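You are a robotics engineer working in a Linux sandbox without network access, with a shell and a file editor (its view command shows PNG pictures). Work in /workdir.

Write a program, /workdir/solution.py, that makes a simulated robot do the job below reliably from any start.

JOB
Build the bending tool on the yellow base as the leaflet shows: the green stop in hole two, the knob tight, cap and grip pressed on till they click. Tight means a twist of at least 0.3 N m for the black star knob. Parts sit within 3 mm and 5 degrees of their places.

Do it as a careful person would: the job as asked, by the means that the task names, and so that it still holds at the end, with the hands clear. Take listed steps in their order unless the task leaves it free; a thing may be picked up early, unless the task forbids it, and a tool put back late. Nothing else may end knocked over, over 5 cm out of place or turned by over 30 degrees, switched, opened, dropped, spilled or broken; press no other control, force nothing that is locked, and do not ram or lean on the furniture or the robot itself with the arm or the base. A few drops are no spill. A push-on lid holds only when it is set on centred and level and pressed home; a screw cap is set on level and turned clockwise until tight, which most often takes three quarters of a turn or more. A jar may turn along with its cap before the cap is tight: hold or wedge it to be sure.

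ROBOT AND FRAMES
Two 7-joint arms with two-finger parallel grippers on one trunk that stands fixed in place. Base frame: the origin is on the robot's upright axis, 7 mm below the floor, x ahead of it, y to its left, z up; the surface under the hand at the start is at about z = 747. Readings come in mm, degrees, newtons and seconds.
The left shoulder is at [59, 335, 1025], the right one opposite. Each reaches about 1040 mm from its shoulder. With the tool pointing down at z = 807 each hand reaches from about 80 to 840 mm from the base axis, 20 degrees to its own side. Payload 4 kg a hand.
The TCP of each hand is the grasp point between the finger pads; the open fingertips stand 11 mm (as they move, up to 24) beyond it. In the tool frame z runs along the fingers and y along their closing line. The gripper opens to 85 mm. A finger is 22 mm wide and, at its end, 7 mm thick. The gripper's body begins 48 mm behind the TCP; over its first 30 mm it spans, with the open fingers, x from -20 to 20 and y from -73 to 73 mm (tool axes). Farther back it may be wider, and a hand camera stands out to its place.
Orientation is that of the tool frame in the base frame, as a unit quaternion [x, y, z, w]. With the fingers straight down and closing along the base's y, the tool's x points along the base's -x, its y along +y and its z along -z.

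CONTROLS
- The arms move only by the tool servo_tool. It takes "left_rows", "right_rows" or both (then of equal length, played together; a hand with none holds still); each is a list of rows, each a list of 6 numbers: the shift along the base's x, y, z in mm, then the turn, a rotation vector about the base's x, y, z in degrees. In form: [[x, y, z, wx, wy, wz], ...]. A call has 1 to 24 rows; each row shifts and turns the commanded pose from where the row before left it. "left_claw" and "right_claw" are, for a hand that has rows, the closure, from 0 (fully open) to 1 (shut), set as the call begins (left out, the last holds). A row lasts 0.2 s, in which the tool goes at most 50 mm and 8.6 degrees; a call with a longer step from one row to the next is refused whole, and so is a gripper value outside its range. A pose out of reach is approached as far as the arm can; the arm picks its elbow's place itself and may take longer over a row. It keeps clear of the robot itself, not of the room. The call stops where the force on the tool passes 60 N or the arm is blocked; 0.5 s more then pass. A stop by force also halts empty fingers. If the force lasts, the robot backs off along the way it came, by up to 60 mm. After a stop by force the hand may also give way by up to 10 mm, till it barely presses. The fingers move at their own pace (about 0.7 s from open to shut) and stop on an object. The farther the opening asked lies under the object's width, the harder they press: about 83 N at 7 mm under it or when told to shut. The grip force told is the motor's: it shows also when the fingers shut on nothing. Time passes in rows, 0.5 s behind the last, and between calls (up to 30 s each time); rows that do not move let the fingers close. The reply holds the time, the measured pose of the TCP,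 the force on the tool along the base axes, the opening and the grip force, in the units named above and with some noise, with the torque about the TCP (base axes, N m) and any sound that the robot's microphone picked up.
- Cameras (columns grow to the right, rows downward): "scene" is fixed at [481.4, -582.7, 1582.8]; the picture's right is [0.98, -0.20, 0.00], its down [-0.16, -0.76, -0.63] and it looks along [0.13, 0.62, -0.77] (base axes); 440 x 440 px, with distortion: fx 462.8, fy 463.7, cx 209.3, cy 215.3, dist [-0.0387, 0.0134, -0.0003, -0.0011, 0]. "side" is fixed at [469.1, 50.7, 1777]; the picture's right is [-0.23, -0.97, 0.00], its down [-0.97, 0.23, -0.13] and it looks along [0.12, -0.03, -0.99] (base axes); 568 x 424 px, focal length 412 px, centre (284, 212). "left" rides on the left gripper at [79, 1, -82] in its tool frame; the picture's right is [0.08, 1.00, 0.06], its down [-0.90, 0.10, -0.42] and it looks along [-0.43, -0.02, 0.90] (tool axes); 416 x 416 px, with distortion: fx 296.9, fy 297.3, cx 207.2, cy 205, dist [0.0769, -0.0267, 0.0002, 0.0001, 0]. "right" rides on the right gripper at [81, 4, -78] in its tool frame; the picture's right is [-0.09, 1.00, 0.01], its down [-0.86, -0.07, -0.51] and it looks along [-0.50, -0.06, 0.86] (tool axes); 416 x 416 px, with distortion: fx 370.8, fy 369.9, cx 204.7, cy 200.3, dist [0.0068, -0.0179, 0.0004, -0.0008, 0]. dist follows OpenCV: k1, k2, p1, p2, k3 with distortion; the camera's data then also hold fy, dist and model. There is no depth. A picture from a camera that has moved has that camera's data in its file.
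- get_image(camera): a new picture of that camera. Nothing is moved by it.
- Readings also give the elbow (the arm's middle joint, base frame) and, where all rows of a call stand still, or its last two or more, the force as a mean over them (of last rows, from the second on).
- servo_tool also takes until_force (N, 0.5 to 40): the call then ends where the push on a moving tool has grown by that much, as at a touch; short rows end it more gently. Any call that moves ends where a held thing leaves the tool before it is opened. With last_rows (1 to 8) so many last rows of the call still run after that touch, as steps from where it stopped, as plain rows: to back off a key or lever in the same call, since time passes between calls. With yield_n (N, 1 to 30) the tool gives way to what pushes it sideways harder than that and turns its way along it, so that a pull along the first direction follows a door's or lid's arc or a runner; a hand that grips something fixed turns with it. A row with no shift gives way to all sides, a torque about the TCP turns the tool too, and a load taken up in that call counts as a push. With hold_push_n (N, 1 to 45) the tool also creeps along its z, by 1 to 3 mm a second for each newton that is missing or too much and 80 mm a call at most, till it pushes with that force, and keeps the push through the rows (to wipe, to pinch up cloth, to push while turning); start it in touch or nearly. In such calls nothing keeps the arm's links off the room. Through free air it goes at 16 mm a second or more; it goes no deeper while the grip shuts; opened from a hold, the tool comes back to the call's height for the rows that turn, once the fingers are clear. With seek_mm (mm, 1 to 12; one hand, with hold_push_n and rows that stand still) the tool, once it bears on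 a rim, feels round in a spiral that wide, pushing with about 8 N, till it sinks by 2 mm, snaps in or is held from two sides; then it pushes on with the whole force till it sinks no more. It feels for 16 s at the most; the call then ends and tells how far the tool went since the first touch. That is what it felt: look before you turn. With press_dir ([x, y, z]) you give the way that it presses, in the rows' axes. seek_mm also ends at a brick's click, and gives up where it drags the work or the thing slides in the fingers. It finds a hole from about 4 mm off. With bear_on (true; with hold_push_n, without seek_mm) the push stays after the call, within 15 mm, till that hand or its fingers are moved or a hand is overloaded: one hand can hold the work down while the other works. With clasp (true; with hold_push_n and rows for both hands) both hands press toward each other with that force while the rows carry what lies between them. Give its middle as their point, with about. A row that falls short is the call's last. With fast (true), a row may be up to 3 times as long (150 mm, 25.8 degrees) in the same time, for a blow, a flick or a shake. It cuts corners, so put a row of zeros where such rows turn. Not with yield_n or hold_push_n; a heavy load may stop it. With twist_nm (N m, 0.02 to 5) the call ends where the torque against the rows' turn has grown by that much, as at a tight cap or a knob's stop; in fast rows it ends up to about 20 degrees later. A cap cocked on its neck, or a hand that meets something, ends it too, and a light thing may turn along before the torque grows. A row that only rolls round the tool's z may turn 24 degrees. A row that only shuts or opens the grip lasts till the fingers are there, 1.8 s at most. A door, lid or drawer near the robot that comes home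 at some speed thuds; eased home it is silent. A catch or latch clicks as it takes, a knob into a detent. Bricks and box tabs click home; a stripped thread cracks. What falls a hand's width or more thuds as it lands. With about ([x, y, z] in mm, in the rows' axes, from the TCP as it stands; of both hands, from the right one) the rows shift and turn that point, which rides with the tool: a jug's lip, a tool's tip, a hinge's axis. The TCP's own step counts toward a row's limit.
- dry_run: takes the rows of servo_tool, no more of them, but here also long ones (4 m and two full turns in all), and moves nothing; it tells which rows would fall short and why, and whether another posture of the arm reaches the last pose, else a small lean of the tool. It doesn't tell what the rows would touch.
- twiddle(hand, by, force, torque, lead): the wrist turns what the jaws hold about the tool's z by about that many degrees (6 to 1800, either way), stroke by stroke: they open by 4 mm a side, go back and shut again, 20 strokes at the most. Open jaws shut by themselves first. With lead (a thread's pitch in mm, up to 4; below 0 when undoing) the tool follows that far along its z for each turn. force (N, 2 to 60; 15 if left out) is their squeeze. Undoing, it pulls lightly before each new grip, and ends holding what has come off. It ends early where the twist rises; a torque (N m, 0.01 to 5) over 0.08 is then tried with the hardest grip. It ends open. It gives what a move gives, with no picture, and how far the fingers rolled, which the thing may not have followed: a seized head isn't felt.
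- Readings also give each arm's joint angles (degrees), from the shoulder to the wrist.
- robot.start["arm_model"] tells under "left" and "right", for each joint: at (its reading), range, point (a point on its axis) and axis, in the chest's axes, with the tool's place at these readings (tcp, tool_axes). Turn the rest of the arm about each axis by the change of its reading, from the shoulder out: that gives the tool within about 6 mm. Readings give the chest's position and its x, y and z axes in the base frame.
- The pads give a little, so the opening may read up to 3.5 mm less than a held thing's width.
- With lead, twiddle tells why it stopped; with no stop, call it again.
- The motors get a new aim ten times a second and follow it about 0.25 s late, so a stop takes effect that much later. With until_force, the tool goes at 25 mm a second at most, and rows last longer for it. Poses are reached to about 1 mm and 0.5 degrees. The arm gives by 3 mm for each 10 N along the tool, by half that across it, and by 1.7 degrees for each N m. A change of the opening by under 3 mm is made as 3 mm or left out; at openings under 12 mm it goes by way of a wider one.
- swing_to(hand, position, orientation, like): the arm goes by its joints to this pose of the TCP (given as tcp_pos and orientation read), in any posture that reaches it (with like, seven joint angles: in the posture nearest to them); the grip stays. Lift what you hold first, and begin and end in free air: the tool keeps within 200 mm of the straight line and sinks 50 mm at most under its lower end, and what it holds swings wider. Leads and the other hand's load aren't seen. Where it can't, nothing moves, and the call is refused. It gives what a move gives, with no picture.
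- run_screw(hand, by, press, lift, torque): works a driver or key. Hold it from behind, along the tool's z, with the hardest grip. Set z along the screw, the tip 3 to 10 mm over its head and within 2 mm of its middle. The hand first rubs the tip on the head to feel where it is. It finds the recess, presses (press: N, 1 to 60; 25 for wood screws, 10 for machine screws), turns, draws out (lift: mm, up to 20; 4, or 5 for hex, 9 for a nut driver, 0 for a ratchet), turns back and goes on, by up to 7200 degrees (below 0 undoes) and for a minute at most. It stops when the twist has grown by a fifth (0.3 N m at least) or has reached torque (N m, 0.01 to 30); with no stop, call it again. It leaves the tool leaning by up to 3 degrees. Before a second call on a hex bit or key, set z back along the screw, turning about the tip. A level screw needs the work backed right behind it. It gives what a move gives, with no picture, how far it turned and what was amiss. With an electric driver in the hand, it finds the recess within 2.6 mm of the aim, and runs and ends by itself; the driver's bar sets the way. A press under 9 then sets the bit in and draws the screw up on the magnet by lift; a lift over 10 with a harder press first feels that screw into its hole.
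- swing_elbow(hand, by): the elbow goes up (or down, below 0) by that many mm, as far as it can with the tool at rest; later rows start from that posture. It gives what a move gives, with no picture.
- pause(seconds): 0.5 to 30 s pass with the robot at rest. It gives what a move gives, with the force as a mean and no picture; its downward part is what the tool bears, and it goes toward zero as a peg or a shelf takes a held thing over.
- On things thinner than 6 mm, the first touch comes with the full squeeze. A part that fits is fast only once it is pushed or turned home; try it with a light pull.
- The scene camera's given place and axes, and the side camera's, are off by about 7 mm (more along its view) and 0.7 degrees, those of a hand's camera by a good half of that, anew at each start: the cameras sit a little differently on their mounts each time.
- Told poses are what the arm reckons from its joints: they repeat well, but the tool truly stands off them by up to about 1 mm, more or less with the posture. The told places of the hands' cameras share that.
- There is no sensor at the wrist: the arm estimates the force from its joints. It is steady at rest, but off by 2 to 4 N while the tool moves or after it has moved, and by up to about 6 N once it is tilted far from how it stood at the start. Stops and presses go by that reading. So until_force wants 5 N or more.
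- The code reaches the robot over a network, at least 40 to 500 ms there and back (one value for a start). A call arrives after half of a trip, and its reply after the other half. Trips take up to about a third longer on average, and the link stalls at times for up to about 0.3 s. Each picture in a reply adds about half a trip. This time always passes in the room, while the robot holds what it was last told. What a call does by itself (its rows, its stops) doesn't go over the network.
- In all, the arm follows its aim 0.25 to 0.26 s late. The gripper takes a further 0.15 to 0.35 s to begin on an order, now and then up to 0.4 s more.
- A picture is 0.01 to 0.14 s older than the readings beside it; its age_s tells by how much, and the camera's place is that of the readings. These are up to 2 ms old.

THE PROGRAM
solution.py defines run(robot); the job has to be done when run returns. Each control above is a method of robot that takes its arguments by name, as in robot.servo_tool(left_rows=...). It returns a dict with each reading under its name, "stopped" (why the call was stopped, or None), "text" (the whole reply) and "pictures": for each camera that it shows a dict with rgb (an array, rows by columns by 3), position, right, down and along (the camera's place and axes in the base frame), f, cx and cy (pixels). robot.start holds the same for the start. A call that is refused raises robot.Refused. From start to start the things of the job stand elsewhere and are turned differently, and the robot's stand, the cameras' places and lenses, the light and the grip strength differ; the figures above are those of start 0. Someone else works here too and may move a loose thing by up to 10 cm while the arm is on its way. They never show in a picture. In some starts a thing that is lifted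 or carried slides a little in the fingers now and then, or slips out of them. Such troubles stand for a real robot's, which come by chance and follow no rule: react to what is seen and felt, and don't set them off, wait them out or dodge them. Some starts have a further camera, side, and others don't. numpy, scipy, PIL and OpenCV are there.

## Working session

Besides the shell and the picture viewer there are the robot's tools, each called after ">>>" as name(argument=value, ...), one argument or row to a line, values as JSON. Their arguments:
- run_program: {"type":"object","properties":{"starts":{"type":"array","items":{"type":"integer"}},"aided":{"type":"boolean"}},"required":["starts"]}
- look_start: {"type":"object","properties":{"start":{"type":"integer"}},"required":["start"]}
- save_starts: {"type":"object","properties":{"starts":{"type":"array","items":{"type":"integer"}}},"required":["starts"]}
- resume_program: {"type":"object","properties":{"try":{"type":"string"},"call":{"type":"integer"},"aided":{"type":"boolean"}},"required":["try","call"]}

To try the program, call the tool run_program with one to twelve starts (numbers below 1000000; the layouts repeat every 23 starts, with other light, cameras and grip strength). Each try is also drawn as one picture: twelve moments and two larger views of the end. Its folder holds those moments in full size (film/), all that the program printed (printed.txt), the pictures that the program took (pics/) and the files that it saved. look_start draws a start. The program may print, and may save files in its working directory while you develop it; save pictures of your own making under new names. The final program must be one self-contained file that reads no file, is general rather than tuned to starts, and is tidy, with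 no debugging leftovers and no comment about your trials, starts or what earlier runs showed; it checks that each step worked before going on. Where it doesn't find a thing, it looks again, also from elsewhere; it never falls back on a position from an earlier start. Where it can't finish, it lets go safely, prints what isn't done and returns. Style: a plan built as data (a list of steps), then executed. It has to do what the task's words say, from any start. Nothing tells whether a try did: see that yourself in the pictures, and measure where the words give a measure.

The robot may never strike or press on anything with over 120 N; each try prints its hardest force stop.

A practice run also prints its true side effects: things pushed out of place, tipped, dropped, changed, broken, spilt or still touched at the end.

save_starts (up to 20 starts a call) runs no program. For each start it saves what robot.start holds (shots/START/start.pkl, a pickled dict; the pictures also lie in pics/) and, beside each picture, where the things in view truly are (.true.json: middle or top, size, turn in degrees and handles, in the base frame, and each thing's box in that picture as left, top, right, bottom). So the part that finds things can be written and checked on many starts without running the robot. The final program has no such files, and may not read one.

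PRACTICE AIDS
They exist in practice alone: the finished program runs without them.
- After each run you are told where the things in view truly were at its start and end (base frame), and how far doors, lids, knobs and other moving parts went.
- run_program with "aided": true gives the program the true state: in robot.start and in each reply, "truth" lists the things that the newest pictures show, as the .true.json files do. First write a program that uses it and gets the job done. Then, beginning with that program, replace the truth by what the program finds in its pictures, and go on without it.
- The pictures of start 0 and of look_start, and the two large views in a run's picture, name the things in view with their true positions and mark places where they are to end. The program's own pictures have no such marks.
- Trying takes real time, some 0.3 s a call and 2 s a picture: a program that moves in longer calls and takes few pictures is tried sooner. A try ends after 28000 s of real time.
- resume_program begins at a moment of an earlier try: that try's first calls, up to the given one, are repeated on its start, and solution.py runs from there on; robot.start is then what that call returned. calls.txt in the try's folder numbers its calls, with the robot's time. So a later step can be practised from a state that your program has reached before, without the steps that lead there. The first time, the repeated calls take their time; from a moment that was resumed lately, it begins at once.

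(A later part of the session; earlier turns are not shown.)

```bash
cd /workdir && cat src/h_plan.py; cat src/c_parts.py; cat dev/tail.py
```

```text
# ---------------------------------------------------------------- choosing holds and routes

HOVER = 110
ANY_SIDE, LEANS = range(0, 360, 15), range(-60, 61, 12)
ASTRIDE, FROM_FOOT = [*range(66, 115, 12), *range(-114, -65, 12)], (132, -132)


class Grasp(NamedTuple):
    """Where a part may be held: its width there, how far above its foot the fingertips stay, the sides
    that the camera may be on (all alike to the part), how the fingers may lean, and how far along it is."""
    width: float
    floor: float
    sides: range = ANY_SIDE
    leans: range = LEANS
    along: float = 0
    cost: float = 0


GRASPS = {
    'ring': [Grasp(36, 1.4)], 'die': [Grasp(50, 3)], 'washer': [Grasp(34, 1.4)], 'pin': [Grasp(12, 19.5)],
    'roller': [Grasp(32, 3)], 'cap': [Grasp(22, 2.5)], 'grip': [Grasp(26, 32)], 'stop': [Grasp(28, 36)],
    'knob': [Grasp(37.5, 11, range(30, 360, 60)), Grasp(41.7, 11, range(0, 360, 60), cost=1)],
    # The lever tapers, so the pads bear on it with their edges; these go beside its centre of gravity.
    'lever': [Grasp(36.5 - x / 10, 14, (180,), (lean,), 83 + x + np.clip(lean / 3, -4, 4), abs(x) / 8)
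              for x in (0, -6, 6) for lean in range(-30, 31, 10)],
}
# These don't do for fitting a part; they serve to lay it down elsewhere or another way up.
MAKESHIFT_GRASPS = {
    'die': [Grasp(50, 1, (0, 180), ASTRIDE)], 'pin': [Grasp(12, 19.5, (0, 180), ASTRIDE)],
    'roller': [Grasp(32, -1, (0, 180), ASTRIDE)],
    'knob': [Grasp(41.7, 7, (0, 180), ASTRIDE), Grasp(37.5, 4, range(30, 360, 60), FROM_FOOT)],
    'cap': [Grasp(22, -4, (0, 180), ASTRIDE), Grasp(22, -6.5, ANY_SIDE, FROM_FOOT)],
    'grip': [Grasp(26, 25, (0, 180), ASTRIDE), Grasp(26, 20, ANY_SIDE, FROM_FOOT)],
    'stop': [Grasp(28, 28, (0, 180), ASTRIDE), Grasp(28, 28, ANY_SIDE, FROM_FOOT)],
    'lever': [Grasp(36.5, 14, (0,), range(0, 31, 10), 80)]
    + [Grasp(12, LEVER_TOP + 3, (side,), range(-24, 49, 8), SPIGOT, 0.8 + abs(abs(side) - 90) / 40)
       for side in (-115, -90, -65, 65, 90, 115)],
}


class Transfer(NamedTuple):
    """How a part gets to a target: hold is the tool's pose in the part's frame."""
    cost: float = np.inf
    side: str = ''
    width: float = 0
    hold: Pose = None
    target: Pose = None


def gripper_boxes(width, spare):
    """One side of the gripper as boxes: x, y and z ranges, the radius of the edges, the least gap to keep."""
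    inner, outer, tip = width / 2, width / 2 + spare, fingertip(width)
    return np.array([(-11, 11, inner, outer + 6.5, tip - 38, tip, 3.2, 1.2),
                     (-9, 9, inner, outer + 13, tip - 50, tip - 6, 2, 1.5),
                     (-19.5, 19.5, inner - 3, outer + 33, tip - 62, tip - 40, 6, 2.5),
                     (-20, 20, 9, 71, -105, tip - 60, 10, 3),
                     (-20, 20, -40, 40, -105, -51, 2, 3),
                     (-45, 45, -45, 45, -380, -85, 44, 8),
                     (-55, -30, -18, 18, -118, -82, 2, 6),
                     (40, 100, -18, 18, -118, -76, 2, 6),
                     (35, 80, -47, 47, -162, -143, 2, 8)])


class Room:
    """The bench and the things on it, as something to keep clear of."""

    def __init__(self, bodies, bench):
        self.points, self.bench = np.vstack([body.skin for body in bodies]), bench
        self.tree = cKDTree(self.points)

    def gaps(self, tool, width, spare=0):
        """For each box of the gripper: its gap to the things, its height over the bench, the least allowed."""
        boxes = gripper_boxes(width, spare)
        low, high, radius, least = boxes[:, 0:6:2], boxes[:, 1:6:2], boxes[:, 6], boxes[:, 7]
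        middle, half = (low + high) / 2, (high - low) / 2 - radius[:, None]
        bottom = np.minimum(tool(middle), tool(middle * [1, -1, 1]))[:, 2] - half @ np.abs(tool.R[2]) - radius
        points = self.points[self.points[:, 2] > bottom.min() + (1 if spare else -40)]
        x, y, z = tool.inv()(points).T
        near = np.c_[x, np.abs(y), z][(np.abs(x - 20) < 115) & (np.abs(y) < 105) & (z < 60)]
        gaps = norm(np.maximum(np.abs(near[:, None] - middle) - half, 0)).min(0, initial=200) - radius
        return gaps, bottom - self.bench, least

    def crowding(self, tool, width):
        """0 if the opened gripper comes down to this pose with room to spare, infinite if it can't."""
        worst = 0
        for lift in (0, 20, 40):
            gaps, heights, least = self.gaps(tool.shifted(lift * UP), width, FINGER_GAP)
            if (np.minimum(gaps, heights + 1) < least).any():
                return np.inf
            worst = max(worst, np.sum((least / gaps) ** 2))
        return worst

    def leeway(self, hand, tool):
        """The least gap around the hand and its load at this pose."""
        leeway = np.min(self.gaps(tool, hand.opening)[:2])
        if hand.load:
            skin = hand.carried(tool).skin[::7]
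            leeway = min(leeway, self.tree.query(skin, distance_upper_bound=40)[0].min(), skin[:, 2].min() - self.bench)
        return leeway


def cheapest(options, further_cost, limit=np.inf):
    """The best of the (cost, option) pairs under the limit; the further cost is reckoned only where it can matter."""
    best = limit, None
    for cost, option in sorted(options, key=lambda pair: pair[0]):
        if cost < best[0]:
            best = min(best, (cost + further_cost(option), option), key=lambda pair: pair[0])
    return best


def hold_pose(part, bench, grasp, lean, side):
    """The tool in the part's frame, with as much of the pads on the part as its floor and the bench allow."""
    sin, cos = np.abs(heading(lean)[1::-1])
    beyond = min(5, abs(lean) / 3) * cos
    if abs(part.pose.axis[2]) < 0.8:
        beyond = min(12, part.point((grasp.floor + 4) * UP)[2] - bench - 2) - 4 - 7 * cos
    tip = part.scale * (grasp.along * X + grasp.floor * UP) + (4 + 7 * sin) * UP + np.sign(lean) * beyond * heading(side)
    axes = tool_axes(side, lean)
    return Pose(tip - (fingertip(grasp.width * part.scale) - 4) * axes[:, 2], axes)


def effort(arm, tool, rise, shunned):
    """How hard it is for the arm to come down to this pose; poses like those that have failed count extra."""
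    slant, skew = angle_between(tool.axis, -UP), abs(tool.R[2, 1])
    grazing = max(0, angle_between(tool.R @ [-80, 0, 95], -UP) - 50)
    failures = sum(np.exp(-(norm(turn_vector(tool.R @ pose.R.T)) / 20) ** 2 - (norm(tool.p - pose.p) / 40) ** 2)
                   for side, pose in shunned if side == arm)
    reaching = (strain(arm, tool) + strain(arm, tool.shifted(rise * UP))) / 2
    return reaching + (slant / 55) ** 2 + (grazing / 40) ** 2 + 3 * skew + failures


def burden(arm, tool):
    """What it costs to hold the lever at this pose; far out, the shoulder may be too weak for it."""
    return max(0, (norm((tool(-177 * UP) - SHOULDERS[arm])[:2]) - 630) / 45) ** 2


def plan_transfer(room, part, targets, rise, grasps, shunned, sequel=lambda target: 0):
    """The easiest way to take the part from where it lies to one of the targets in one hold; sequel gives
    the cost of going on from there."""
    def cost(pose, side, height):
        return effort(arm, pose @ holds[side], height, shunned) + (heavy and burden(arm, pose @ holds[side]))

    def crowding(pose, side):
        return room.crowding(pose @ holds[side], width)

    def carrying(target):
        tipping = lean * (1 - np.cos(np.radians(wrap(target.yaw - part.pose.yaw) / 2)))
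        return heavy * (tipping / 10) ** 2

    best, heavy, sequel = Transfer(), part.name == 'lever', functools.cache(sequel)
    for arm, grasp in itertools.product(SIDES, grasps):
        width = grasp.width * part.scale
        for lean in sorted(grasp.leans, key=abs):
            holds = {side: hold_pose(part, room.bench, grasp, lean, side) for side in grasp.sides}
            taking, first = cheapest([(grasp.cost + cost(part.pose, side, HOVER + 30 * heavy), side) for side in holds],
                                     lambda side: crowding(part.pose, side), best.cost)
            if first is not None:
                total, end = cheapest([(taking + carrying(target) + cost(target, side, rise), (target, side))
                                       for target in targets for side in holds],
                                      lambda end: crowding(*end) + sequel(end[0]), best.cost)
                if end:
                    best = Transfer(total, arm, width, holds[first], end[0] @ Pose(R=turn((end[1] - first) * UP)))
    return best


def plan_push(room, lever, depth, shunned):
    """The arm and the pose for pushing the lever this far down by its heel, with the fingers shut."""
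    options = []
    for arm, side, lean in itertools.product(SIDES, (0, 180), (8, 16, 24, 32)):
        axes = tool_axes(lever.pose.yaw + side, -lean if side else lean)
        tool = Pose(lever.point(HEEL) - 2 * lever.pose.R[:, 0] - fingertip(0) * axes[:, 2], axes)
        options.append((effort(arm, tool, 60, shunned), (arm, tool)))
    return cheapest(options, lambda option: room.crowding(option[1].shifted(-depth * UP), 0))[1]


def helix(tool, centre, angle):
    """Poses, a row apart, that follow the knob along its thread by this angle, clockwise if positive."""
    return [tool.turned(-part * UP, centre).shifted(-PITCH * part / 360 * UP)
            for part in np.linspace(0, angle, int(abs(angle) / 7.6) + 2)]


def plan_stroke(room, knob, shunned):
    """The arm, the first pose and the angle of the handiest stroke on the knob."""
    grasp, options = GRASPS['knob'][0], []
    for arm, lean, side, angle in itertools.product(SIDES, (0, 8, 16, 24), grasp.sides, (60, 120, 180)):
        start = knob.pose @ hold_pose(knob, room.bench, grasp, lean, side)
        hardest = max(effort(arm, tool, 40, shunned) for tool in helix(start, knob.pose.p, angle)[::2])
        options.append((hardest + 72 / angle + lean / 30, (arm, start, angle)))
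    return cheapest(options, lambda option: max(room.crowding(tool, grasp.width * knob.scale + 5)
                                                for tool in helix(option[1], knob.pose.p, option[2])[::2]))[1]


def drawn_in(arm, tool, rise, pull):
    return tool.shifted(rise * UP + pull * unit((SHOULDERS[arm] - tool.p) * [1, 1, 0]))


def plan_route(room, hand, goal):
    """Poses to pass on the way to the goal: straight there, or higher up and nearer to the shoulder."""
    def trouble(route):
        poses = [pose for a, b in zip([hand.aim] + route, route) for pose in way(hand.side, a, b, 20)[1:]]
        return sum(20 * ramp(room.leeway(hand, pose), 25, 0) ** 3 + ramp(strain(hand.side, pose), 0.7, 1.3) ** 2
                   for pose in poses)

    routes = [(0, [goal])]
    for rise, pull in itertools.product((30, 70, 130, 200), (0, 60, 150)):
        level = min(hand.aim.p[2], goal.p[2]) + rise
        first, last = (drawn_in(hand.side, pose, max(level - pose.p[2], rise - 70, 0), pull) for pose in (hand.aim, goal))
        upright = Pose([450, (first.p[1] + last.p[1]) / 2, room.bench + 240], tool_axes(0))
        cost = 0.2 + (rise + pull) / 300
        routes += [(cost, [first, last, goal]), (cost + 0.7, [first, upright, last, goal])]
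    return cheapest(routes, trouble)[1]


def plan_view(room, hand, spot, distance, earlier):
    """A pose from which the hand's camera sees the spot, and from another side than the earlier views did."""
    options = []
    for facing, lean, extra in itertools.product(ANY_SIDE, range(-15, 46, 15), (0, 60, 130)):
        axes = tool_axes(facing, lean)
        ray = axes @ hand.camera.mount.R @ unit([0, -0.1, 1])
        tool = Pose(spot - (distance + extra) * ray - axes @ hand.camera.mount.p, axes)
        likeness = sum(np.exp(-(angle_between(ray, spot - view.pose.p) / 25) ** 2)
                       + np.exp(-(wrap(facing - view.tool.yaw) / 50) ** 2) for view in earlier)
        if tool.p[2] > room.bench + 125:
            options.append((strain(hand.side, tool) + 2 * likeness + extra / 100
                            + norm(turn_vector(axes @ hand.aim.R.T)) / 400, tool))
    return cheapest(options, lambda tool: 0 if room.leeway(hand, tool) > 25 else np.inf)[1]


# ---------------------------------------------------------------- the kit, at its nominal size

PLATE, SHOULDER, POST_TOP, PITCH = 20, 74, 94.5, 1.5
HOLES = {number: 55 * heading(angle) for number, angle in ((1, 150), (2, 190), (3, 230))}
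BOLTS = [60 * heading(angle) for angle in (105, 45, -60)]
LEVER_TOP, ROLLER_SEAT, SPIGOT, SPIGOT_TOP = 22, 52, 175, 62
HEEL = -22 * X + LEVER_TOP * UP


def lever_outline():
    ends = np.vstack([circle(22), circle(13, (SPIGOT, 0))]).astype(np.float32)
    return cv2.convexHull(ends)[:, 0].astype(float)


SHAPES = {
    'base': Shape(rod(150, 0, PLATE), rod(16, PLATE, SHOULDER), rod(9, SHOULDER, POST_TOP),
                  *(bore(11.4, 0, PLATE, at) for at in HOLES.values()),
                  *(rod(17.8, PLATE, PLATE + 1.5, at) for at in BOLTS),
                  *(rod(14.4, PLATE + 1.5, PLATE + 6, at) for at in BOLTS)),
    'ring': Shape(rod(36, 0, 8), bore(16.2, 0, 8)),
    'lever': Shape(rod(36, 0, 14), Prism(lever_outline(), 14, LEVER_TOP),
                   rod(12, LEVER_TOP, SPIGOT_TOP, (SPIGOT, 0), bevel=0.6),
                   bore(15.8, 0, LEVER_TOP), bore(11.8, 14, LEVER_TOP, (ROLLER_SEAT, 0))),
    'die': Shape(rod(50, 0, 6.5), rod(44, 6.5, 17.5), rod(50, 17.5, 24), bore(15.6, 0, 24)),
    'washer': Shape(rod(34, 0, 6), bore(10.4, 0, 6)),
    'knob': Shape(rod(23.5, 0, 12.5), Prism(circle(18.4 - 2.45 * np.cos(np.radians(np.arange(0, 360, 3) * 6))), 12.5, 24),
                  bore(17, 0, 24), bore(10, 0, 24)),
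    'pin': Shape(rod(12, 0, 14), rod(22, 14, 17), rod(12, 17, 37.5), rod(7.6, 37.5, 47)),
    'roller': Shape(rod(32, 0, 20), bore(11.8, 0, 20)),
    'cap': Shape(rod(22, 0, 14, bevel=0.6)),
    'grip': Shape(rod(25.8, 0, 68.3), rod(19, 68.3, 72)),
    'stop': Shape(rod(11.6, 0, 14), rod(28, 14, 68, bevel=0.4)),
    'holder': Shape(block(224, 84, 0, 3), block(99, 35, 3, 17), *(bore(13, 3, 17, (x, 0)) for x in (-32, 32)),
                    *(rod(9, 3, 13, (x, 0)) for x in (-88, 88))),
    'rest': Shape(block(106, 16, 0, 6), *(block(14, 52, 0, 18, (x, 0)) for x in (-60, 60))),
    'stand': Shape(block(170, 76, 0, 4), block(170, 50, 4, 30), *(rod(15, 30, 163, (x, 0)) for x in (-58, 0, 58)),
                   *(rod(8, 163, 177, (x, 0)) for x in (-58, 0, 58))),
    'leaflet': Shape(block(420, 306, -1, 0, (0, 153))),
}
COLOURS = {'base': 'yellow', 'ring': 'yellow', 'lever': 'red', 'die': 'black', 'washer': 'steel', 'knob': 'black',
           'pin': 'steel', 'roller': 'steel', 'cap': 'blue', 'grip': 'black', 'stop': 'green',
           'holder': 'wood', 'rest': 'wood', 'stand': 'wood'}


# ---- development harness
import pickle, time, traceback
np.set_printoptions(precision=2, suppress=True, linewidth=220)
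TRUE_NAMES={'bar stop':'stop','thrust ring':'ring','bending lever':'lever','forming die':'die','thick washer':'washer','roller pin':'pin','steel roller':'roller','black star knob':'knob','pin cap':'cap','lever grip':'grip'}
DEV=dict(truth={},kept=[],calls=0,t=0,pics={})
LOG=open('log.txt','w') if __name__!='__main__' else None
def log(*a): print(f"[{DEV['calls']} {DEV['t']:.0f}s]",*[f'{x:.2f}' if isinstance(x,(float,np.floating)) else x for x in a],file=LOG,flush=True)
def off(b,R=np.eye(3)):
    t=DEV['truth'].get(b.name)
    if t is None: return ''
    return f"err {np.round((b.middle-t['centre'])@R,1)} tilt {t.get('tilt')}"
def mark(job,step):
    log('== step',len(job.done),step.part); keep('mark',job,[]); DEV['kept'][-1].update(clutter=np.packbits(job.clutter),lost=dict(job.lost))
def describe(t,part):
    if not t.side: return 'none'
    a,b=part.pose@t.hold,t.target@t.hold
    return f"{t.side} cost {t.cost:.2f} pick yaw {a.yaw:.0f} slant {angle_between(a.axis,-UP):.0f} {np.round(posture(t.side,a))} place {np.round(t.target.p)} yaw {b.yaw:.0f} slant {angle_between(b.axis,-UP):.0f} {np.round(posture(t.side,b))}"
def plain(b): return b and (b.name,b.pose.p,b.pose.R,b.scale)
def keep(tag,job,views,body=None):
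    DEV['kept'].append(dict(tag=tag,call=DEV['calls'],things=[plain(b) for b in job.things.values()],body=plain(body),load=plain(job.hand.load),side=job.hand.side,done=list(job.done),truth=dict(DEV['truth']),
        views=[(v.number,[s for s,h in job.hands.items() if h.camera is v.camera][0],v.opening) for v in views],
        cams={s:(h.camera.told.p,h.camera.told.R,h.camera.mount.p,h.camera.mount.R,np.median(h.camera.casts,0)) for s,h in job.hands.items()}))
_view_init=View.__init__
def _init(self,picture,camera,opening):
    _view_init(self,picture,camera,opening); self.number=DEV['calls']; DEV['pics'][self.number]={k:v for k,v in picture.items() if k!='rgb'}
    DEV['pics'][self.number]['png']=cv2.imencode('.png',picture['rgb'])[1]
View.__init__=_init
class Spy:
    def __init__(s,r): s.r=r; s.start=r.start; s.Refused=r.Refused
    def __getattr__(s,n):
        def call(**k):
            o=getattr(s.r,n)(**k); DEV['calls']+=1; DEV['t']=o.get('t',DEV['t'])
            if n=='get_image':
                for t in o.get('truth') or []:
                    if t['name'] in TRUE_NAMES: DEV['truth'][TRUE_NAMES[t['name']]]=t
            st=o.get('stopped')
            if st and 'asked' not in st:
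                h='left' if 'left hand' in st else 'right'; log('!! stopped',st,*[o.get(h+'_'+n) for n in ('tcp_pos','ft_force','torque','joint angles')])
            if o.get('heard'): log('!! heard',o['heard'])
            if n!='dry_run' and 'out of reach' in o['text']: log('!! reach',[l for l in o['text'].split('\n') if 'reach' in l or 'joint angles' in l])
            return o
        return call
_run=run
def restore(robot,run,call):
    k=[k for k in pickle.load(open(f'/workdir/runs/{run}/kept.pkl','rb'))['kept'] if k['tag']=='mark' and k['call']==call][0]
    job=Job(robot); job.things={n:Body(n,Pose(p,R),s) for n,p,R,s in k['things']}; job.done=k['done']; job.lost=k['lost']; job.hand=job.hands[k['side']]
    job.clutter=np.unpackbits(k['clutter'])[:AREA[...,0].size].reshape(AREA.shape[:2])>0; DEV['calls']+=call
    for s,c in k['cams'].items(): h=job.hands[s]; h.camera.told=Pose(c[0],c[1]); h.camera.mount=Pose(c[2],c[3]); h.camera.casts=[c[4]]*50
    return job
def run(robot):
    t=time.process_time()
    try: _run(Spy(robot))
    except Exception: log(traceback.format_exc()); print(traceback.format_exc()[-150:])
    log('cpu',time.process_time()-t)
    pickle.dump(dict(kept=DEV['kept'],pics=DEV['pics']),open('kept.pkl','wb'))
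```

```bash
cd /workdir && ls runs | tail -30; for r in runs/02[456]_* runs/032_*; do echo "== $r"; grep -E "stroke|twist" $r/log.txt | head -14 | cut -c1-120; grep -E "  shut [0-9-]" $r/log.txt | head -1 | cut -c1-60; done 2>&1 | head -230
```

```text
025_start0
025_start1
025_start11
025_start12
025_start13
025_start14
025_start3
025_start4
025_start5
025_start6
025_start7
025_start8
026_start13
026_start14
026_start4
026_start5
026_start6
026_start7
026_start8
027_start6
028_start6
029_start5
030_start4
031_start7
032_start14
032_start4
032_start5
032_start6
032_start7
032_start8
== runs/024_start1
[323 599s]    stroke left 25 71.66 0.00
[425 860s]    twist 16 0.19 [-0.36  0.07  0.79] 36.80 [ 2.2  4.9 -1.3]
[432 870s]    twist 17 0.10 [-0.36  0.27  0.62] 36.80 [-0.1 -3.6 -1.5]
[439 878s]    twist 18 -0.05 [-0.26  0.17  0.65] 36.80 [-2.7 -0.5  3.4]
[446 887s]    twist 19 0.14 [-0.16  0.17  0.69] 36.80 [-2.6 -0.1 -1.6]
[453 897s]    twist 20 -0.24 [-0.16  0.27  0.62] 36.80 [1.3 0.2 0.2]
[460 906s]    twist 21 -0.12 [-0.16  0.17  0.65] 36.80 [-3.3  2.  -1.2]
[467 914s]    twist 22 -0.37 [-0.06  0.17  0.58] 36.80 [-4.6  1.1  3.9]
[474 923s]    twist 23 -0.13 [-0.06  0.07  0.61] 36.80 [-2.2  1.4 -0.7]
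[481 932s]    twist 24 -0.19 [-0.16  0.17  0.64] 36.80 [ 1.5 -0.7 -0.5]
[493 958s]    stroke left 25 56.03 0.00
[516 995s]    twist 1 -0.07 [ 0.26  1.24 -4.14] 37.20 [ 5.1 -1.7  0.9]
[523 1004s]    twist 2 -0.15 [ 0.26  0.94 -8.34] 37.20 [-5.3  3.5 -2.2]
[530 1013s]    twist 3 -0.33 [  0.06   0.74 -12.84] 37.20 [-4.9  2.6 -4.7]
[108 203s]    shut 0.21 35.20 35.69 97.8 [-0.38  0.02  0.  ]
== runs/024_start10
[334 560s]    stroke left 25 67.91 0.00
[418 759s]    twist 13 -0.18 [-0.2   0.93 -0.22] 35.20 [-0.9  0.4 -1.1]
[425 767s]    twist 14 -0.34 [-0.2   0.93 -0.22] 35.60 [0.1 0.  1. ]
[432 775s]    twist 15 -0.14 [-0.2   0.93 -0.22] 35.60 [ 1.6 -0.1 -0.7]
[439 783s]    twist 16 -0.29 [-0.2   0.93 -0.22] 35.60 [ 0.7  0.1 -0.6]
[446 791s]    twist 17 -0.34 [-0.1   0.93 -0.32] 35.60 [ 0.7 -1.2  0.4]
[453 799s]    twist 18 -0.47 [-0.1   0.83 -0.32] 35.60 [ 0.4 -0.5 -0.2]
[460 808s]    twist 19 -0.41 [-0.    0.83 -0.32] 35.60 [ 0.1  1.1 -1.2]
[467 816s]    twist 20 -0.46 [-0.    0.83 -0.32] 35.60 [-0.3  1.  -1.3]
[474 824s]    twist 21 -0.24 [ 0.1   0.83 -0.42] 35.60 [ 0.2  1.8 -1.1]
[481 832s]    twist 22 -0.56 [ 0.1   0.83 -0.42] 35.60 [ 0.2 -0.1 -0.8]
[488 840s]    twist 23 -0.72 [ 0.2   0.83 -0.52] 35.60 [-0.6  1.  -0.6]
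[495 848s]    twist 24 -0.23 [ 0.2   0.73 -0.52] 35.60 [-0.1  1.1  0.8]
[507 872s]    stroke left 25 77.65 0.00
[108 196s]    shut 0.38 33.50 33.84 59.7 [ 0.51 -0.89  0.  ]
== runs/024_start2
[353 617s]    stroke left 25 65.05 0.00
[454 863s]    twist 18 -0.12 [-0.41  1.06  0.88] 34.80 [1.4 1.  0.3]
[461 871s]    twist 19 -0.16 [-0.41  1.06  0.91] 34.80 [-0.9  0.3 -0.9]
[468 879s]    twist 20 -0.14 [-0.31  1.06  0.94] 34.80 [-2.3  1.1  0. ]
[475 887s]    twist 21 -0.21 [-0.31  1.06  0.88] 34.80 [ 0.1 -0.2 -1.2]
[482 895s]    twist 22 -0.19 [-0.31  1.06  0.91] 34.80 [ 0.  -0.6 -2.2]
[489 903s]    twist 23 -0.14 [-0.21  1.06  0.84] 34.80 [-2.7  0.7  1.4]
[496 911s]    twist 24 -0.13 [-0.21  1.06  0.77] 34.80 [ 0.9 -0.1 -0.7]
[508 935s]    stroke left 25 40.75 0.00
[531 968s]    twist 1 -0.36 [ 0.37 -0.17  0.24] 34.80 [ 3.6 -1.3 -1.5]
[538 976s]    twist 2 -0.29 [ 0.37 -0.17  0.18] 35.20 [ 3.   0.1 -0.5]
[545 984s]    twist 3 -0.26 [ 0.37 -0.17  0.01] 35.20 [ 3.8 -1.4 -0.8]
[552 992s]    twist 4 -0.39 [ 0.37 -0.27  0.14] 35.20 [-2.5  3.3  1.3]
[559 1000s]    twist 5 -0.36 [ 0.27 -0.17 -0.13] 35.20 [ 1.3 -0.6 -1.1]
[108 193s]    shut -0.06 33.20 33.36 47.7 [-0.29  0.25  0.  
== runs/024_start9
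[315 539s]    stroke left 25 65.13 0.00
[404 744s]    twist 3 0.00 [-0.26 -0.19 -0.49] 36.70 [-1.8  2.7 -0.7]
[411 753s]    twist 5 0.06 [-0.56 -0.39 -0.79] 36.70 [-3.4  3.  -0.2]
[418 761s]    twist 6 -0.02 [-0.66 -0.19 -1.69] 36.70 [ 0.5 -2.7 -0.4]
[425 769s]    twist 7 -0.26 [-0.66 -0.09 -1.99] 36.70 [-0.1 -0.5  2.6]
[432 777s]    twist 8 -0.16 [-0.66 -0.19 -2.19] 36.70 [-2.   4.   0.3]
[439 785s]    twist 9 -0.10 [-0.66 -0.19 -2.49] 36.70 [-0.6  0.3  0.2]
[446 793s]    twist 10 -0.34 [-0.66 -0.29 -2.99] 36.70 [-2.9  3.7  0.1]
[453 801s]    twist 11 -0.23 [-0.66 -0.19 -3.29] 36.70 [-0.3 -2.6  1.7]
[460 809s]    twist 12 -0.12 [-0.56 -0.29 -3.69] 36.70 [-1.2  3.9  0.2]
[467 817s]    twist 13 0.18 [-0.56 -0.29 -3.99] 36.70 [-3.3  1.8 -0.1]
[474 825s]    twist 14 -0.15 [-0.56 -0.39 -4.29] 36.70 [-1.3  3.5  0.9]
[481 833s]    twist 15 -0.39 [-0.46 -0.29 -4.59] 36.70 [-1.9  3.   1.3]
[488 841s]    twist 16 -0.02 [-0.26  0.11 -4.99] 36.70 [-0.5 -2.   1. ]
[111 203s]    shut 0.69 34.80 35.78 95.7 [0.56 0.51 0.  ] 0.
== runs/025_start0
[346 581s]    stroke left 60 13.28 16.00
[525 888s]    twist 46.66 0.23 [0.  0.1 0. ] 37.70 [-1.2  0.8 -0.1]
[532 896s]    twist 43.31 0.22 [ 0.   0.2 -0.1] 37.90 [ 1.5 -2.9 -2.2]
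[539 904s]    twist 39.50 0.23 [ 0.   0.3 -0.2] 37.90 [ 1.6 -0.6 -1.9]
[546 911s]    twist 35.44 0.31 [-0.1  0.4 -0.3] 37.90 [-0.6 -1.7 -1.1]
[553 919s]    twist 31.62 0.49 [-0.1  0.4 -0.5] 37.90 [-0.8 -0.2 -2.4]
[560 927s]    twist 27.63 0.51 [-0.2  0.5 -0.6] 37.90 [-2.6  0.5 -1.3]
[567 935s]    twist 23.77 0.59 [-0.1  0.5 -0.6] 38.40 [-0.4 -1.4 -1.3]
[574 942s]    twist 19.94 0.73 [ 0.1  0.5 -0.6] 38.40 [-1.4  4.8 -0.1]
[108 190s]    shut -0.24 36.00 36.10 82.6 [ 0.5   0.23 -0.  
== runs/025_start1
[404 764s]    stroke left 180 71.44 0.00
[494 1015s]    twist 57.88 0.01 [-0.1  0.2 -0.4] 37.20 [-1.9  2.5  0.2]
[501 1023s]    twist 54.29 0.26 [-0.1  0.2 -0.4] 37.20 [-2.1  0.8 -2.8]
[508 1032s]    twist 50.40 0.15 [-0.2  0.3 -0.5] 37.20 [1.7 0.4 4.4]
[515 1041s]    twist 46.80 0.59 [-0.2  0.4 -0.8] 37.20 [1.6 1.1 3. ]
[522 1050s]    twist 42.89 0.50 [-0.3  0.7 -1.8] 37.50 [ 4.8 -3.6 -5.9]
[529 1058s]    twist 39.07 0.71 [-0.2  0.9 -2.8] 37.50 [ 2.7  2.3 -0.6]
[536 1067s]    twist 35.48 0.90 [-0.3  1.4 -5.4] 37.50 [ 4.5 -0.3 -6.5]
[109 205s]    shut -0.39 35.20 35.69 97.9 [ 0.1  -0.85  0.  
== runs/025_start11
[434 727s]    stroke right 180 128.69 0.00
[508 903s]    twist 90.34 0.06 [-0.2  0.  -0.9] 38.80 [ 2.1 -2.9 -1.7]
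[515 911s]    twist 86.82 0.28 [-0.7 -0.1 -2.8] 38.40 [-3.9  4.6  0.7]
[522 918s]    twist 82.76 0.09 [-0.8 -0.4 -3.3] 38.40 [-2.1  5.9 -4.4]
[529 926s]    twist 78.51 -0.55 [-1.  -0.4 -3.3] 38.40 [-1.  -0.2 -1.8]
[537 934s]    twist 72.17 -0.27 [-1.4 -0.2 -4.5] 38.80 [-1.4 -2.  -1.2]
[544 941s]    twist 69.74 0.51 [-1.5 -0.4 -5.3] 38.80 [-5.2 -5.   0.3]
[551 949s]    twist 65.92 1.25 [-1.6 -0.3 -5.6] 39.10 [-5.3 -0.4 -2.9]
[558 956s]    twist 62.22 0.82 [-1.7 -0.1 -6. ] 39.10 [-6.1 -2.3 -0.6]
[110 197s]    shut -0.78 36.90 36.97 54.6 [-0.71 -0.45  0.  
== runs/025_start12
[429 768s]    stroke right 180 108.93 0.00
[523 1025s]    twist 145.10 0.11 [ 0.1  0.  -0.2] 34.70 [2.5 2.1 1.5]
[530 1034s]    twist 142.07 0.30 [ 0.1 -0.1 -0.4] 34.70 [4.  0.1 1.8]
[537 1042s]    twist 138.29 0.35 [ 0.1 -0.1 -0.5] 35.20 [ 3.4  1.5 -1. ]
[544 1051s]    twist 134.38 0.06 [ 0.3 -0.2 -0.8] 35.20 [-1.2  2.5  4.5]
[551 1060s]    twist 130.52 0.32 [ 0.3 -0.2 -0.8] 35.20 [4.  0.6 0.1]
[558 1068s]    twist 126.57 0.36 [ 0.2 -0.2 -0.7] 35.20 [-2.4  2.1  2.1]
[565 1077s]    twist 122.73 0.95 [ 0.2 -0.1 -0.7] 35.20 [ 2.5 -0.3 -2.3]
[572 1086s]    twist 119.04 0.17 [ 0.1 -0.2 -0.7] 35.20 [-1.1  3.8  0.5]
[579 1094s]    twist 114.98 1.08 [ 0.  -0.3 -0.7] 35.20 [-0.6  4.5 -1.7]
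[586 1103s]    twist 111.28 1.55 [-0.2 -0.3 -0.8] 35.50 [2.2 3.3 0.3]
[108 206s]    shut -0.50 33.60 33.87 80.6 [-0.25 -0.1   0.  
== runs/025_start13
[110 188s]    shut -0.31 34.60 34.73 42.0 [0.2  0.57 0.  ] 0
== runs/025_start14
[108 195s]    shut 0.18 37.60 37.56 38.0 [ 0.34 -0.66 -0.  ]
== runs/025_start3
[367 593s]    stroke left 180 62.65 0.00
[461 832s]    twist 143.68 0.03 [ 0.2 -0.3  0.1] 39.60 [-4.8  3.   2.7]
[468 839s]    twist 140.40 0.43 [ 0.1 -0.4 -0.1] 39.60 [2.5 1.8 4.5]
[475 846s]    twist 136.44 0.20 [ 0.  -0.4 -0.6] 39.60 [3.4 2.  3.3]
[482 854s]    twist 132.39 0.25 [-0.1 -0.3 -1.3] 39.60 [ 4.2 -4.1  1.3]
[489 861s]    twist 128.35 0.44 [ 0.  -0.4 -2. ] 39.60 [-2.   2.7 -0.2]
[496 868s]    twist 124.55 0.60 [ 0.  -0.4 -2.4] 39.60 [ 1.1 -4.7 -6.4]
[503 875s]    twist 120.65 0.52 [ 0.1 -0.5 -3.2] 39.60 [ 2.9  2.8 -0.8]
[510 882s]    twist 116.87 0.47 [-0.2 -0.5 -4. ] 39.60 [-0.4 -3.4 -4.2]
[517 890s]    twist 112.97 0.12 [-0.5 -0.1 -4.1] 39.60 [-0.2  4.1 -3. ]
[524 897s]    twist 109.18 0.50 [-1.   0.1 -4. ] 39.60 [-1.7  0.1 -1.9]
[531 904s]    twist 105.73 1.24 [-1.7  0.3 -4.2] 40.00 [ 1.9  4.8 -3. ]
[538 911s]    twist 102.15 1.40 [-1.9  0.2 -4. ] 40.30 [ 2.   4.3 -5.1]
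[108 181s]    shut -0.56 37.40 37.78 79.5 [ 0.13 -0.14 -0.  
== runs/025_start4
[111 207s]    shut 0.56 32.90 34.13 74.9 [ 0.52 -0.04 -0.  ]
== runs/025_start5
[109 225s]    shut -0.27 36.00 37.37 93.2 [-0.18 -0.19  0.  
== runs/025_start6
[111 219s]    shut 0.28 33.40 34.07 53.8 [ 0.31  0.93 -0.  ]
== runs/025_start7
[108 198s]    shut -0.37 35.90 37.41 33.3 [-0.37 -0.14 -0.  
== runs/025_start8
[110 230s]    shut 0.21 32.50 33.52 49.4 [-0.13 -0.77 -0.  ]
== runs/026_start13
[388 662s]    stroke right 180 109.03 0.00
[472 874s]    twist 5.59 -0.02 [ 0.9 -2.5 -1. ] 35.80 [-0.1 -1.9 -0.6]
[479 881s]    twist 2.29 0.13 [ 0.5 -2.5 -1.9] 35.50 [ 3.9  2.7 -1.2]
[491 899s]    twist 178.03 0.15 [ 0.1 -0.3 -1.7] 35.80 [ 4.4  0.  -1.2]
[498 906s]    twist 175.58 0.46 [ 0.6 -0.6 -3.3] 35.80 [ 2.6 -1.2 -0.8]
[505 914s]    twist 171.75 0.35 [ 0.5 -0.8 -3.9] 36.50 [ 5.5 -2.1 -6.7]
[512 921s]    twist 167.93 0.74 [ 0.5 -0.9 -3.9] 36.50 [ 3.6 -3.1 -2.1]
[519 929s]    twist 164.20 0.71 [ 0.5 -0.8 -3.7] 36.50 [-1.4 -2.4 -2.5]
[109 186s]    shut 0.43 33.90 34.74 41.7 [0.36 0.72 0.  ] 0.
== runs/026_start14
[108 197s]    shut -0.22 37.20 37.55 37.7 [ 0.15 -0.05 -0.  
== runs/026_start4
[111 209s]    shut 0.23 32.90 34.14 76.2 [ 0.7  -0.25  0.  ]
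== runs/026_start5
[109 231s]    shut -0.30 36.00 37.38 89.3 [ 0.34 -0.82  0.  
== runs/026_start6
[591 1102s]    stroke left 180 65.81 0.00
[675 1337s]    twist 0.67 0.24 [-0.9 -1.3 -0.8] 36.50 [ 3.4 -2.4  0. ]
[682 1346s]    twist -2.99 0.45 [-0.9 -1.3 -1. ] 36.10 [ 3. -1.  0.]
[689 1354s]    twist -6.94 0.52 [-1.  -1.3 -1.2] 36.10 [ 2.  -1.6 -0.9]
[696 1363s]    twist -10.64 0.43 [-0.9 -1.3 -1.4] 36.10 [ 1.7 -4.1 -2. ]
[703 1372s]    twist -14.48 0.19 [-1.  -1.3 -1.7] 36.10 [ 2.6 -4.8 -0.8]
[710 1381s]    twist -18.27 0.51 [-1.2 -1.6 -2.3] 36.10 [ 0.   4.8 -0.2]
[717 1390s]    twist -22.59 0.62 [-1.5 -1.3 -3.7] 36.10 [ 3.9 -3.5 -4.3]
[724 1398s]    twist -26.30 0.45 [-1.6 -1.3 -3.7] 36.50 [-0.3 -3.  -6.4]
[731 1407s]    twist -30.17 0.90 [-1.7 -1.3 -3.6] 36.90 [ 0.1  1.1 -1.4]
[738 1416s]    twist -34.12 0.63 [-1.7 -1.2 -3.7] 37.20 [ 4.1 -1.6 -5.7]
[111 217s]    shut -0.52 33.40 34.07 53.0 [ 0.21  0.61 -0.  
== runs/026_start7
[510 875s]    stroke right 180 117.29 0.00
[584 1071s]    twist 38.23 0.24 [ 1.4 -1.3 -0.9] 39.40 [ 1.  -1.6  1.3]
[591 1079s]    twist 35.18 0.36 [ 1.4 -1.3 -0.9] 39.40 [-0.8 -1.9  1.5]
[598 1087s]    twist 31.37 0.43 [ 1.3 -1.3 -1.2] 39.80 [ 2.1  0.3 -0.7]
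[605 1095s]    twist 27.19 0.59 [ 1.  -1.2 -1.2] 39.80 [ 0.2 -1.4 -0.4]
[612 1103s]    twist 23.68 0.70 [ 0.5 -0.8 -0.8] 40.60 [1.1 3.4 0.9]
[108 194s]    shut 0.02 35.90 37.42 34.4 [0.41 0.22 0.  ] 0.
== runs/026_start8
[110 232s]    shut -0.23 32.50 33.53 48.1 [-0.42 -0.61 -0.  
== runs/032_start14
[450 806s]    stroke right 180 119.90 0.00
[534 1033s]    twist 140.59 0.09 [ 0.2 -0.1 -0.6] 39.20 [-1.7  0.9  1.1]
[541 1042s]    twist 137.66 0.46 [ 0.2 -0.2 -1.1] 39.60 [-3.7  0.2  0.7]
[548 1050s]    twist 133.90 0.27 [ 0.3 -0.4 -1.2] 39.60 [-2.7  0.1  0.5]
[555 1058s]    twist 129.95 0.86 [ 0.3 -0.5 -1.3] 39.60 [-0.8  0.4  0.8]
[562 1067s]    twist 126.33 0.85 [ 0.3 -0.5 -1.3] 40.00 [-1.  -0.3 -1.9]
[108 196s]    shut 0.38 37.20 37.59 37.9 [ 0.49 -0.5  -0.  ]
== runs/032_start4
[395 706s]    stroke left 180 66.50 0.00
[469 906s]    twist 2.22 0.25 [-0.6 -1.2 -1.9] 35.50 [-2.   0.7  4. ]
[476 914s]    twist -0.67 0.46 [-0.5 -1.1 -2.8] 35.50 [ 0.1 -2.5 -5.1]
[483 922s]    twist -4.17 0.33 [-0.5 -1.1 -2.9] 35.90 [-1.7 -0.7  1.3]
[490 931s]    twist -8.18 0.44 [-0.6 -1.1 -2.9] 35.90 [-2.3 -0.7 -1.9]
[497 939s]    twist -11.97 0.58 [-0.6 -1.1 -2.9] 35.90 [-4.1  0.8 -0.4]
[504 948s]    twist -15.91 0.48 [-0.7 -1.1 -2.9] 35.90 [-3.4 -0.3  2.4]
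[511 956s]    twist -19.66 0.79 [-0.9 -1.2 -3. ] 36.30 [ 0.  -5.2 -0.5]
[518 965s]    twist -23.62 0.81 [-1.  -1.3 -3. ] 36.60 [-4.3  1.1  1.4]
[111 208s]    shut -0.65 32.90 34.12 75.3 [ 0.82 -0.08  0.  
== runs/032_start5
[452 924s]    stroke left 180 66.88 0.00
[526 1140s]    twist 108.90 0.20 [-0.2  0.3 -0.3] 39.10 [ 2.9 -0.3  0.4]
[533 1150s]    twist 106.15 0.33 [-0.2  0.3 -0.3] 39.10 [-0.4 -0.7  0.8]
[540 1160s]    twist 102.35 0.45 [-0.3  0.5 -0.4] 39.10 [-0.1  0.6 -0.2]
[547 1170s]    twist 98.66 0.80 [-0.3  0.5 -0.5] 39.10 [-0.3  0.5 -0.2]
[554 1179s]    twist 94.95 0.73 [-0.3  0.5 -0.6] 39.40 [ 1.5 -0.1  0.5]
[109 233s]    shut 0.55 36.00 37.38 93.6 [ 0.95 -1.13  0.  ]
== runs/032_start6
[471 875s]    stroke left 180 66.06 0.00
[575 1178s]    twist 136.14 -0.14 [ 0.2 -0.3 -0.4] 38.40 [-1.7  1.3  1.7]
[582 1186s]    twist 132.54 -0.16 [ 0.1 -0.3 -0.5] 38.00 [4.3 0.6 0. ]
[590 1196s]    twist 123.42 0.09 [-1.3 -0.5 -0.4] 35.70 [-1.9  1.   2.8]
[597 1205s]    twist 120.31 0.15 [-1.3 -0.5 -0.4] 35.30 [-0.7  2.   0.1]
[605 1215s]    twist 114.47 0.38 [-1.3 -0.4 -0.4] 35.30 [-2.5  2.6  2. ]
[612 1224s]    twist 111.83 0.55 [-1.4 -0.3 -0.7] 35.30 [-1.2  1.8  1.2]
[619 1232s]    twist 107.82 0.47 [-1.5 -0.1 -0.8] 35.30 [ 0.9  0.2 -0.7]
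[626 1241s]    twist 104.14 0.40 [-1.5  0.1 -1.1] 35.70 [-2.4 -0.5  0.2]
[633 1250s]    twist 100.10 0.84 [-1.8  0.3 -1.3] 35.70 [-2.3 -1.2 -0.5]
[640 1259s]    twist 96.29 0.67 [-1.4  0.2 -1.7] 35.70 [-4.5  2.2  0.2]
[111 220s]    shut -0.26 33.80 34.07 53.8 [ 0.06  0.02 -0.  
== runs/032_start7
[478 847s]    stroke right 180 117.39 0.00
[552 1039s]    twist 39.57 -0.05 [ 0.8 -1.1 -0.7] 39.40 [-0.5 -1.2  0.5]
[559 1048s]    twist 36.07 0.20 [ 0.7 -1.1 -0.7] 39.40 [ 2.1  0.2 -0.3]
[566 1056s]    twist 32.29 0.27 [ 0.7 -1.1 -0.9] 39.80 [-0.1 -0.7 -1.5]
[573 1064s]    twist 28.70 0.36 [ 0.7 -1.2 -1.2] 39.80 [ 1.9 -0.3 -0.4]
[580 1072s]    twist 24.61 0.33 [ 0.8 -1.2 -1.2] 40.20 [-2.  -1.  -2.5]
[587 1080s]    twist 20.84 0.27 [ 1.1 -1.7 -1.2] 41.00 [ 0.6 -0.9  0.2]
[594 1088s]    twist 16.77 0.32 [ 0.5 -1.2 -0.9] 41.30 [-2.3 -1.1 -0.4]
[601 1096s]    twist 12.62 0.42 [ 0.4 -1.2 -1. ] 42.10 [-0.8 -0.8  0.4]
[608 1104s]    twist 8.67 0.26 [ 0.3 -1.  -1.3] 42.50 [0.8 1.8 0.9]
[615 1113s]    twist 4.78 0.10 [ 0.6 -1.6 -0.7] 43.30 [ 0.  -1.7  0.2]
[622 1122s]    twist 0.31 0.06 [ 0.  -0.6  0.1] 43.30 [ 0.   4.4 -0.2]
```

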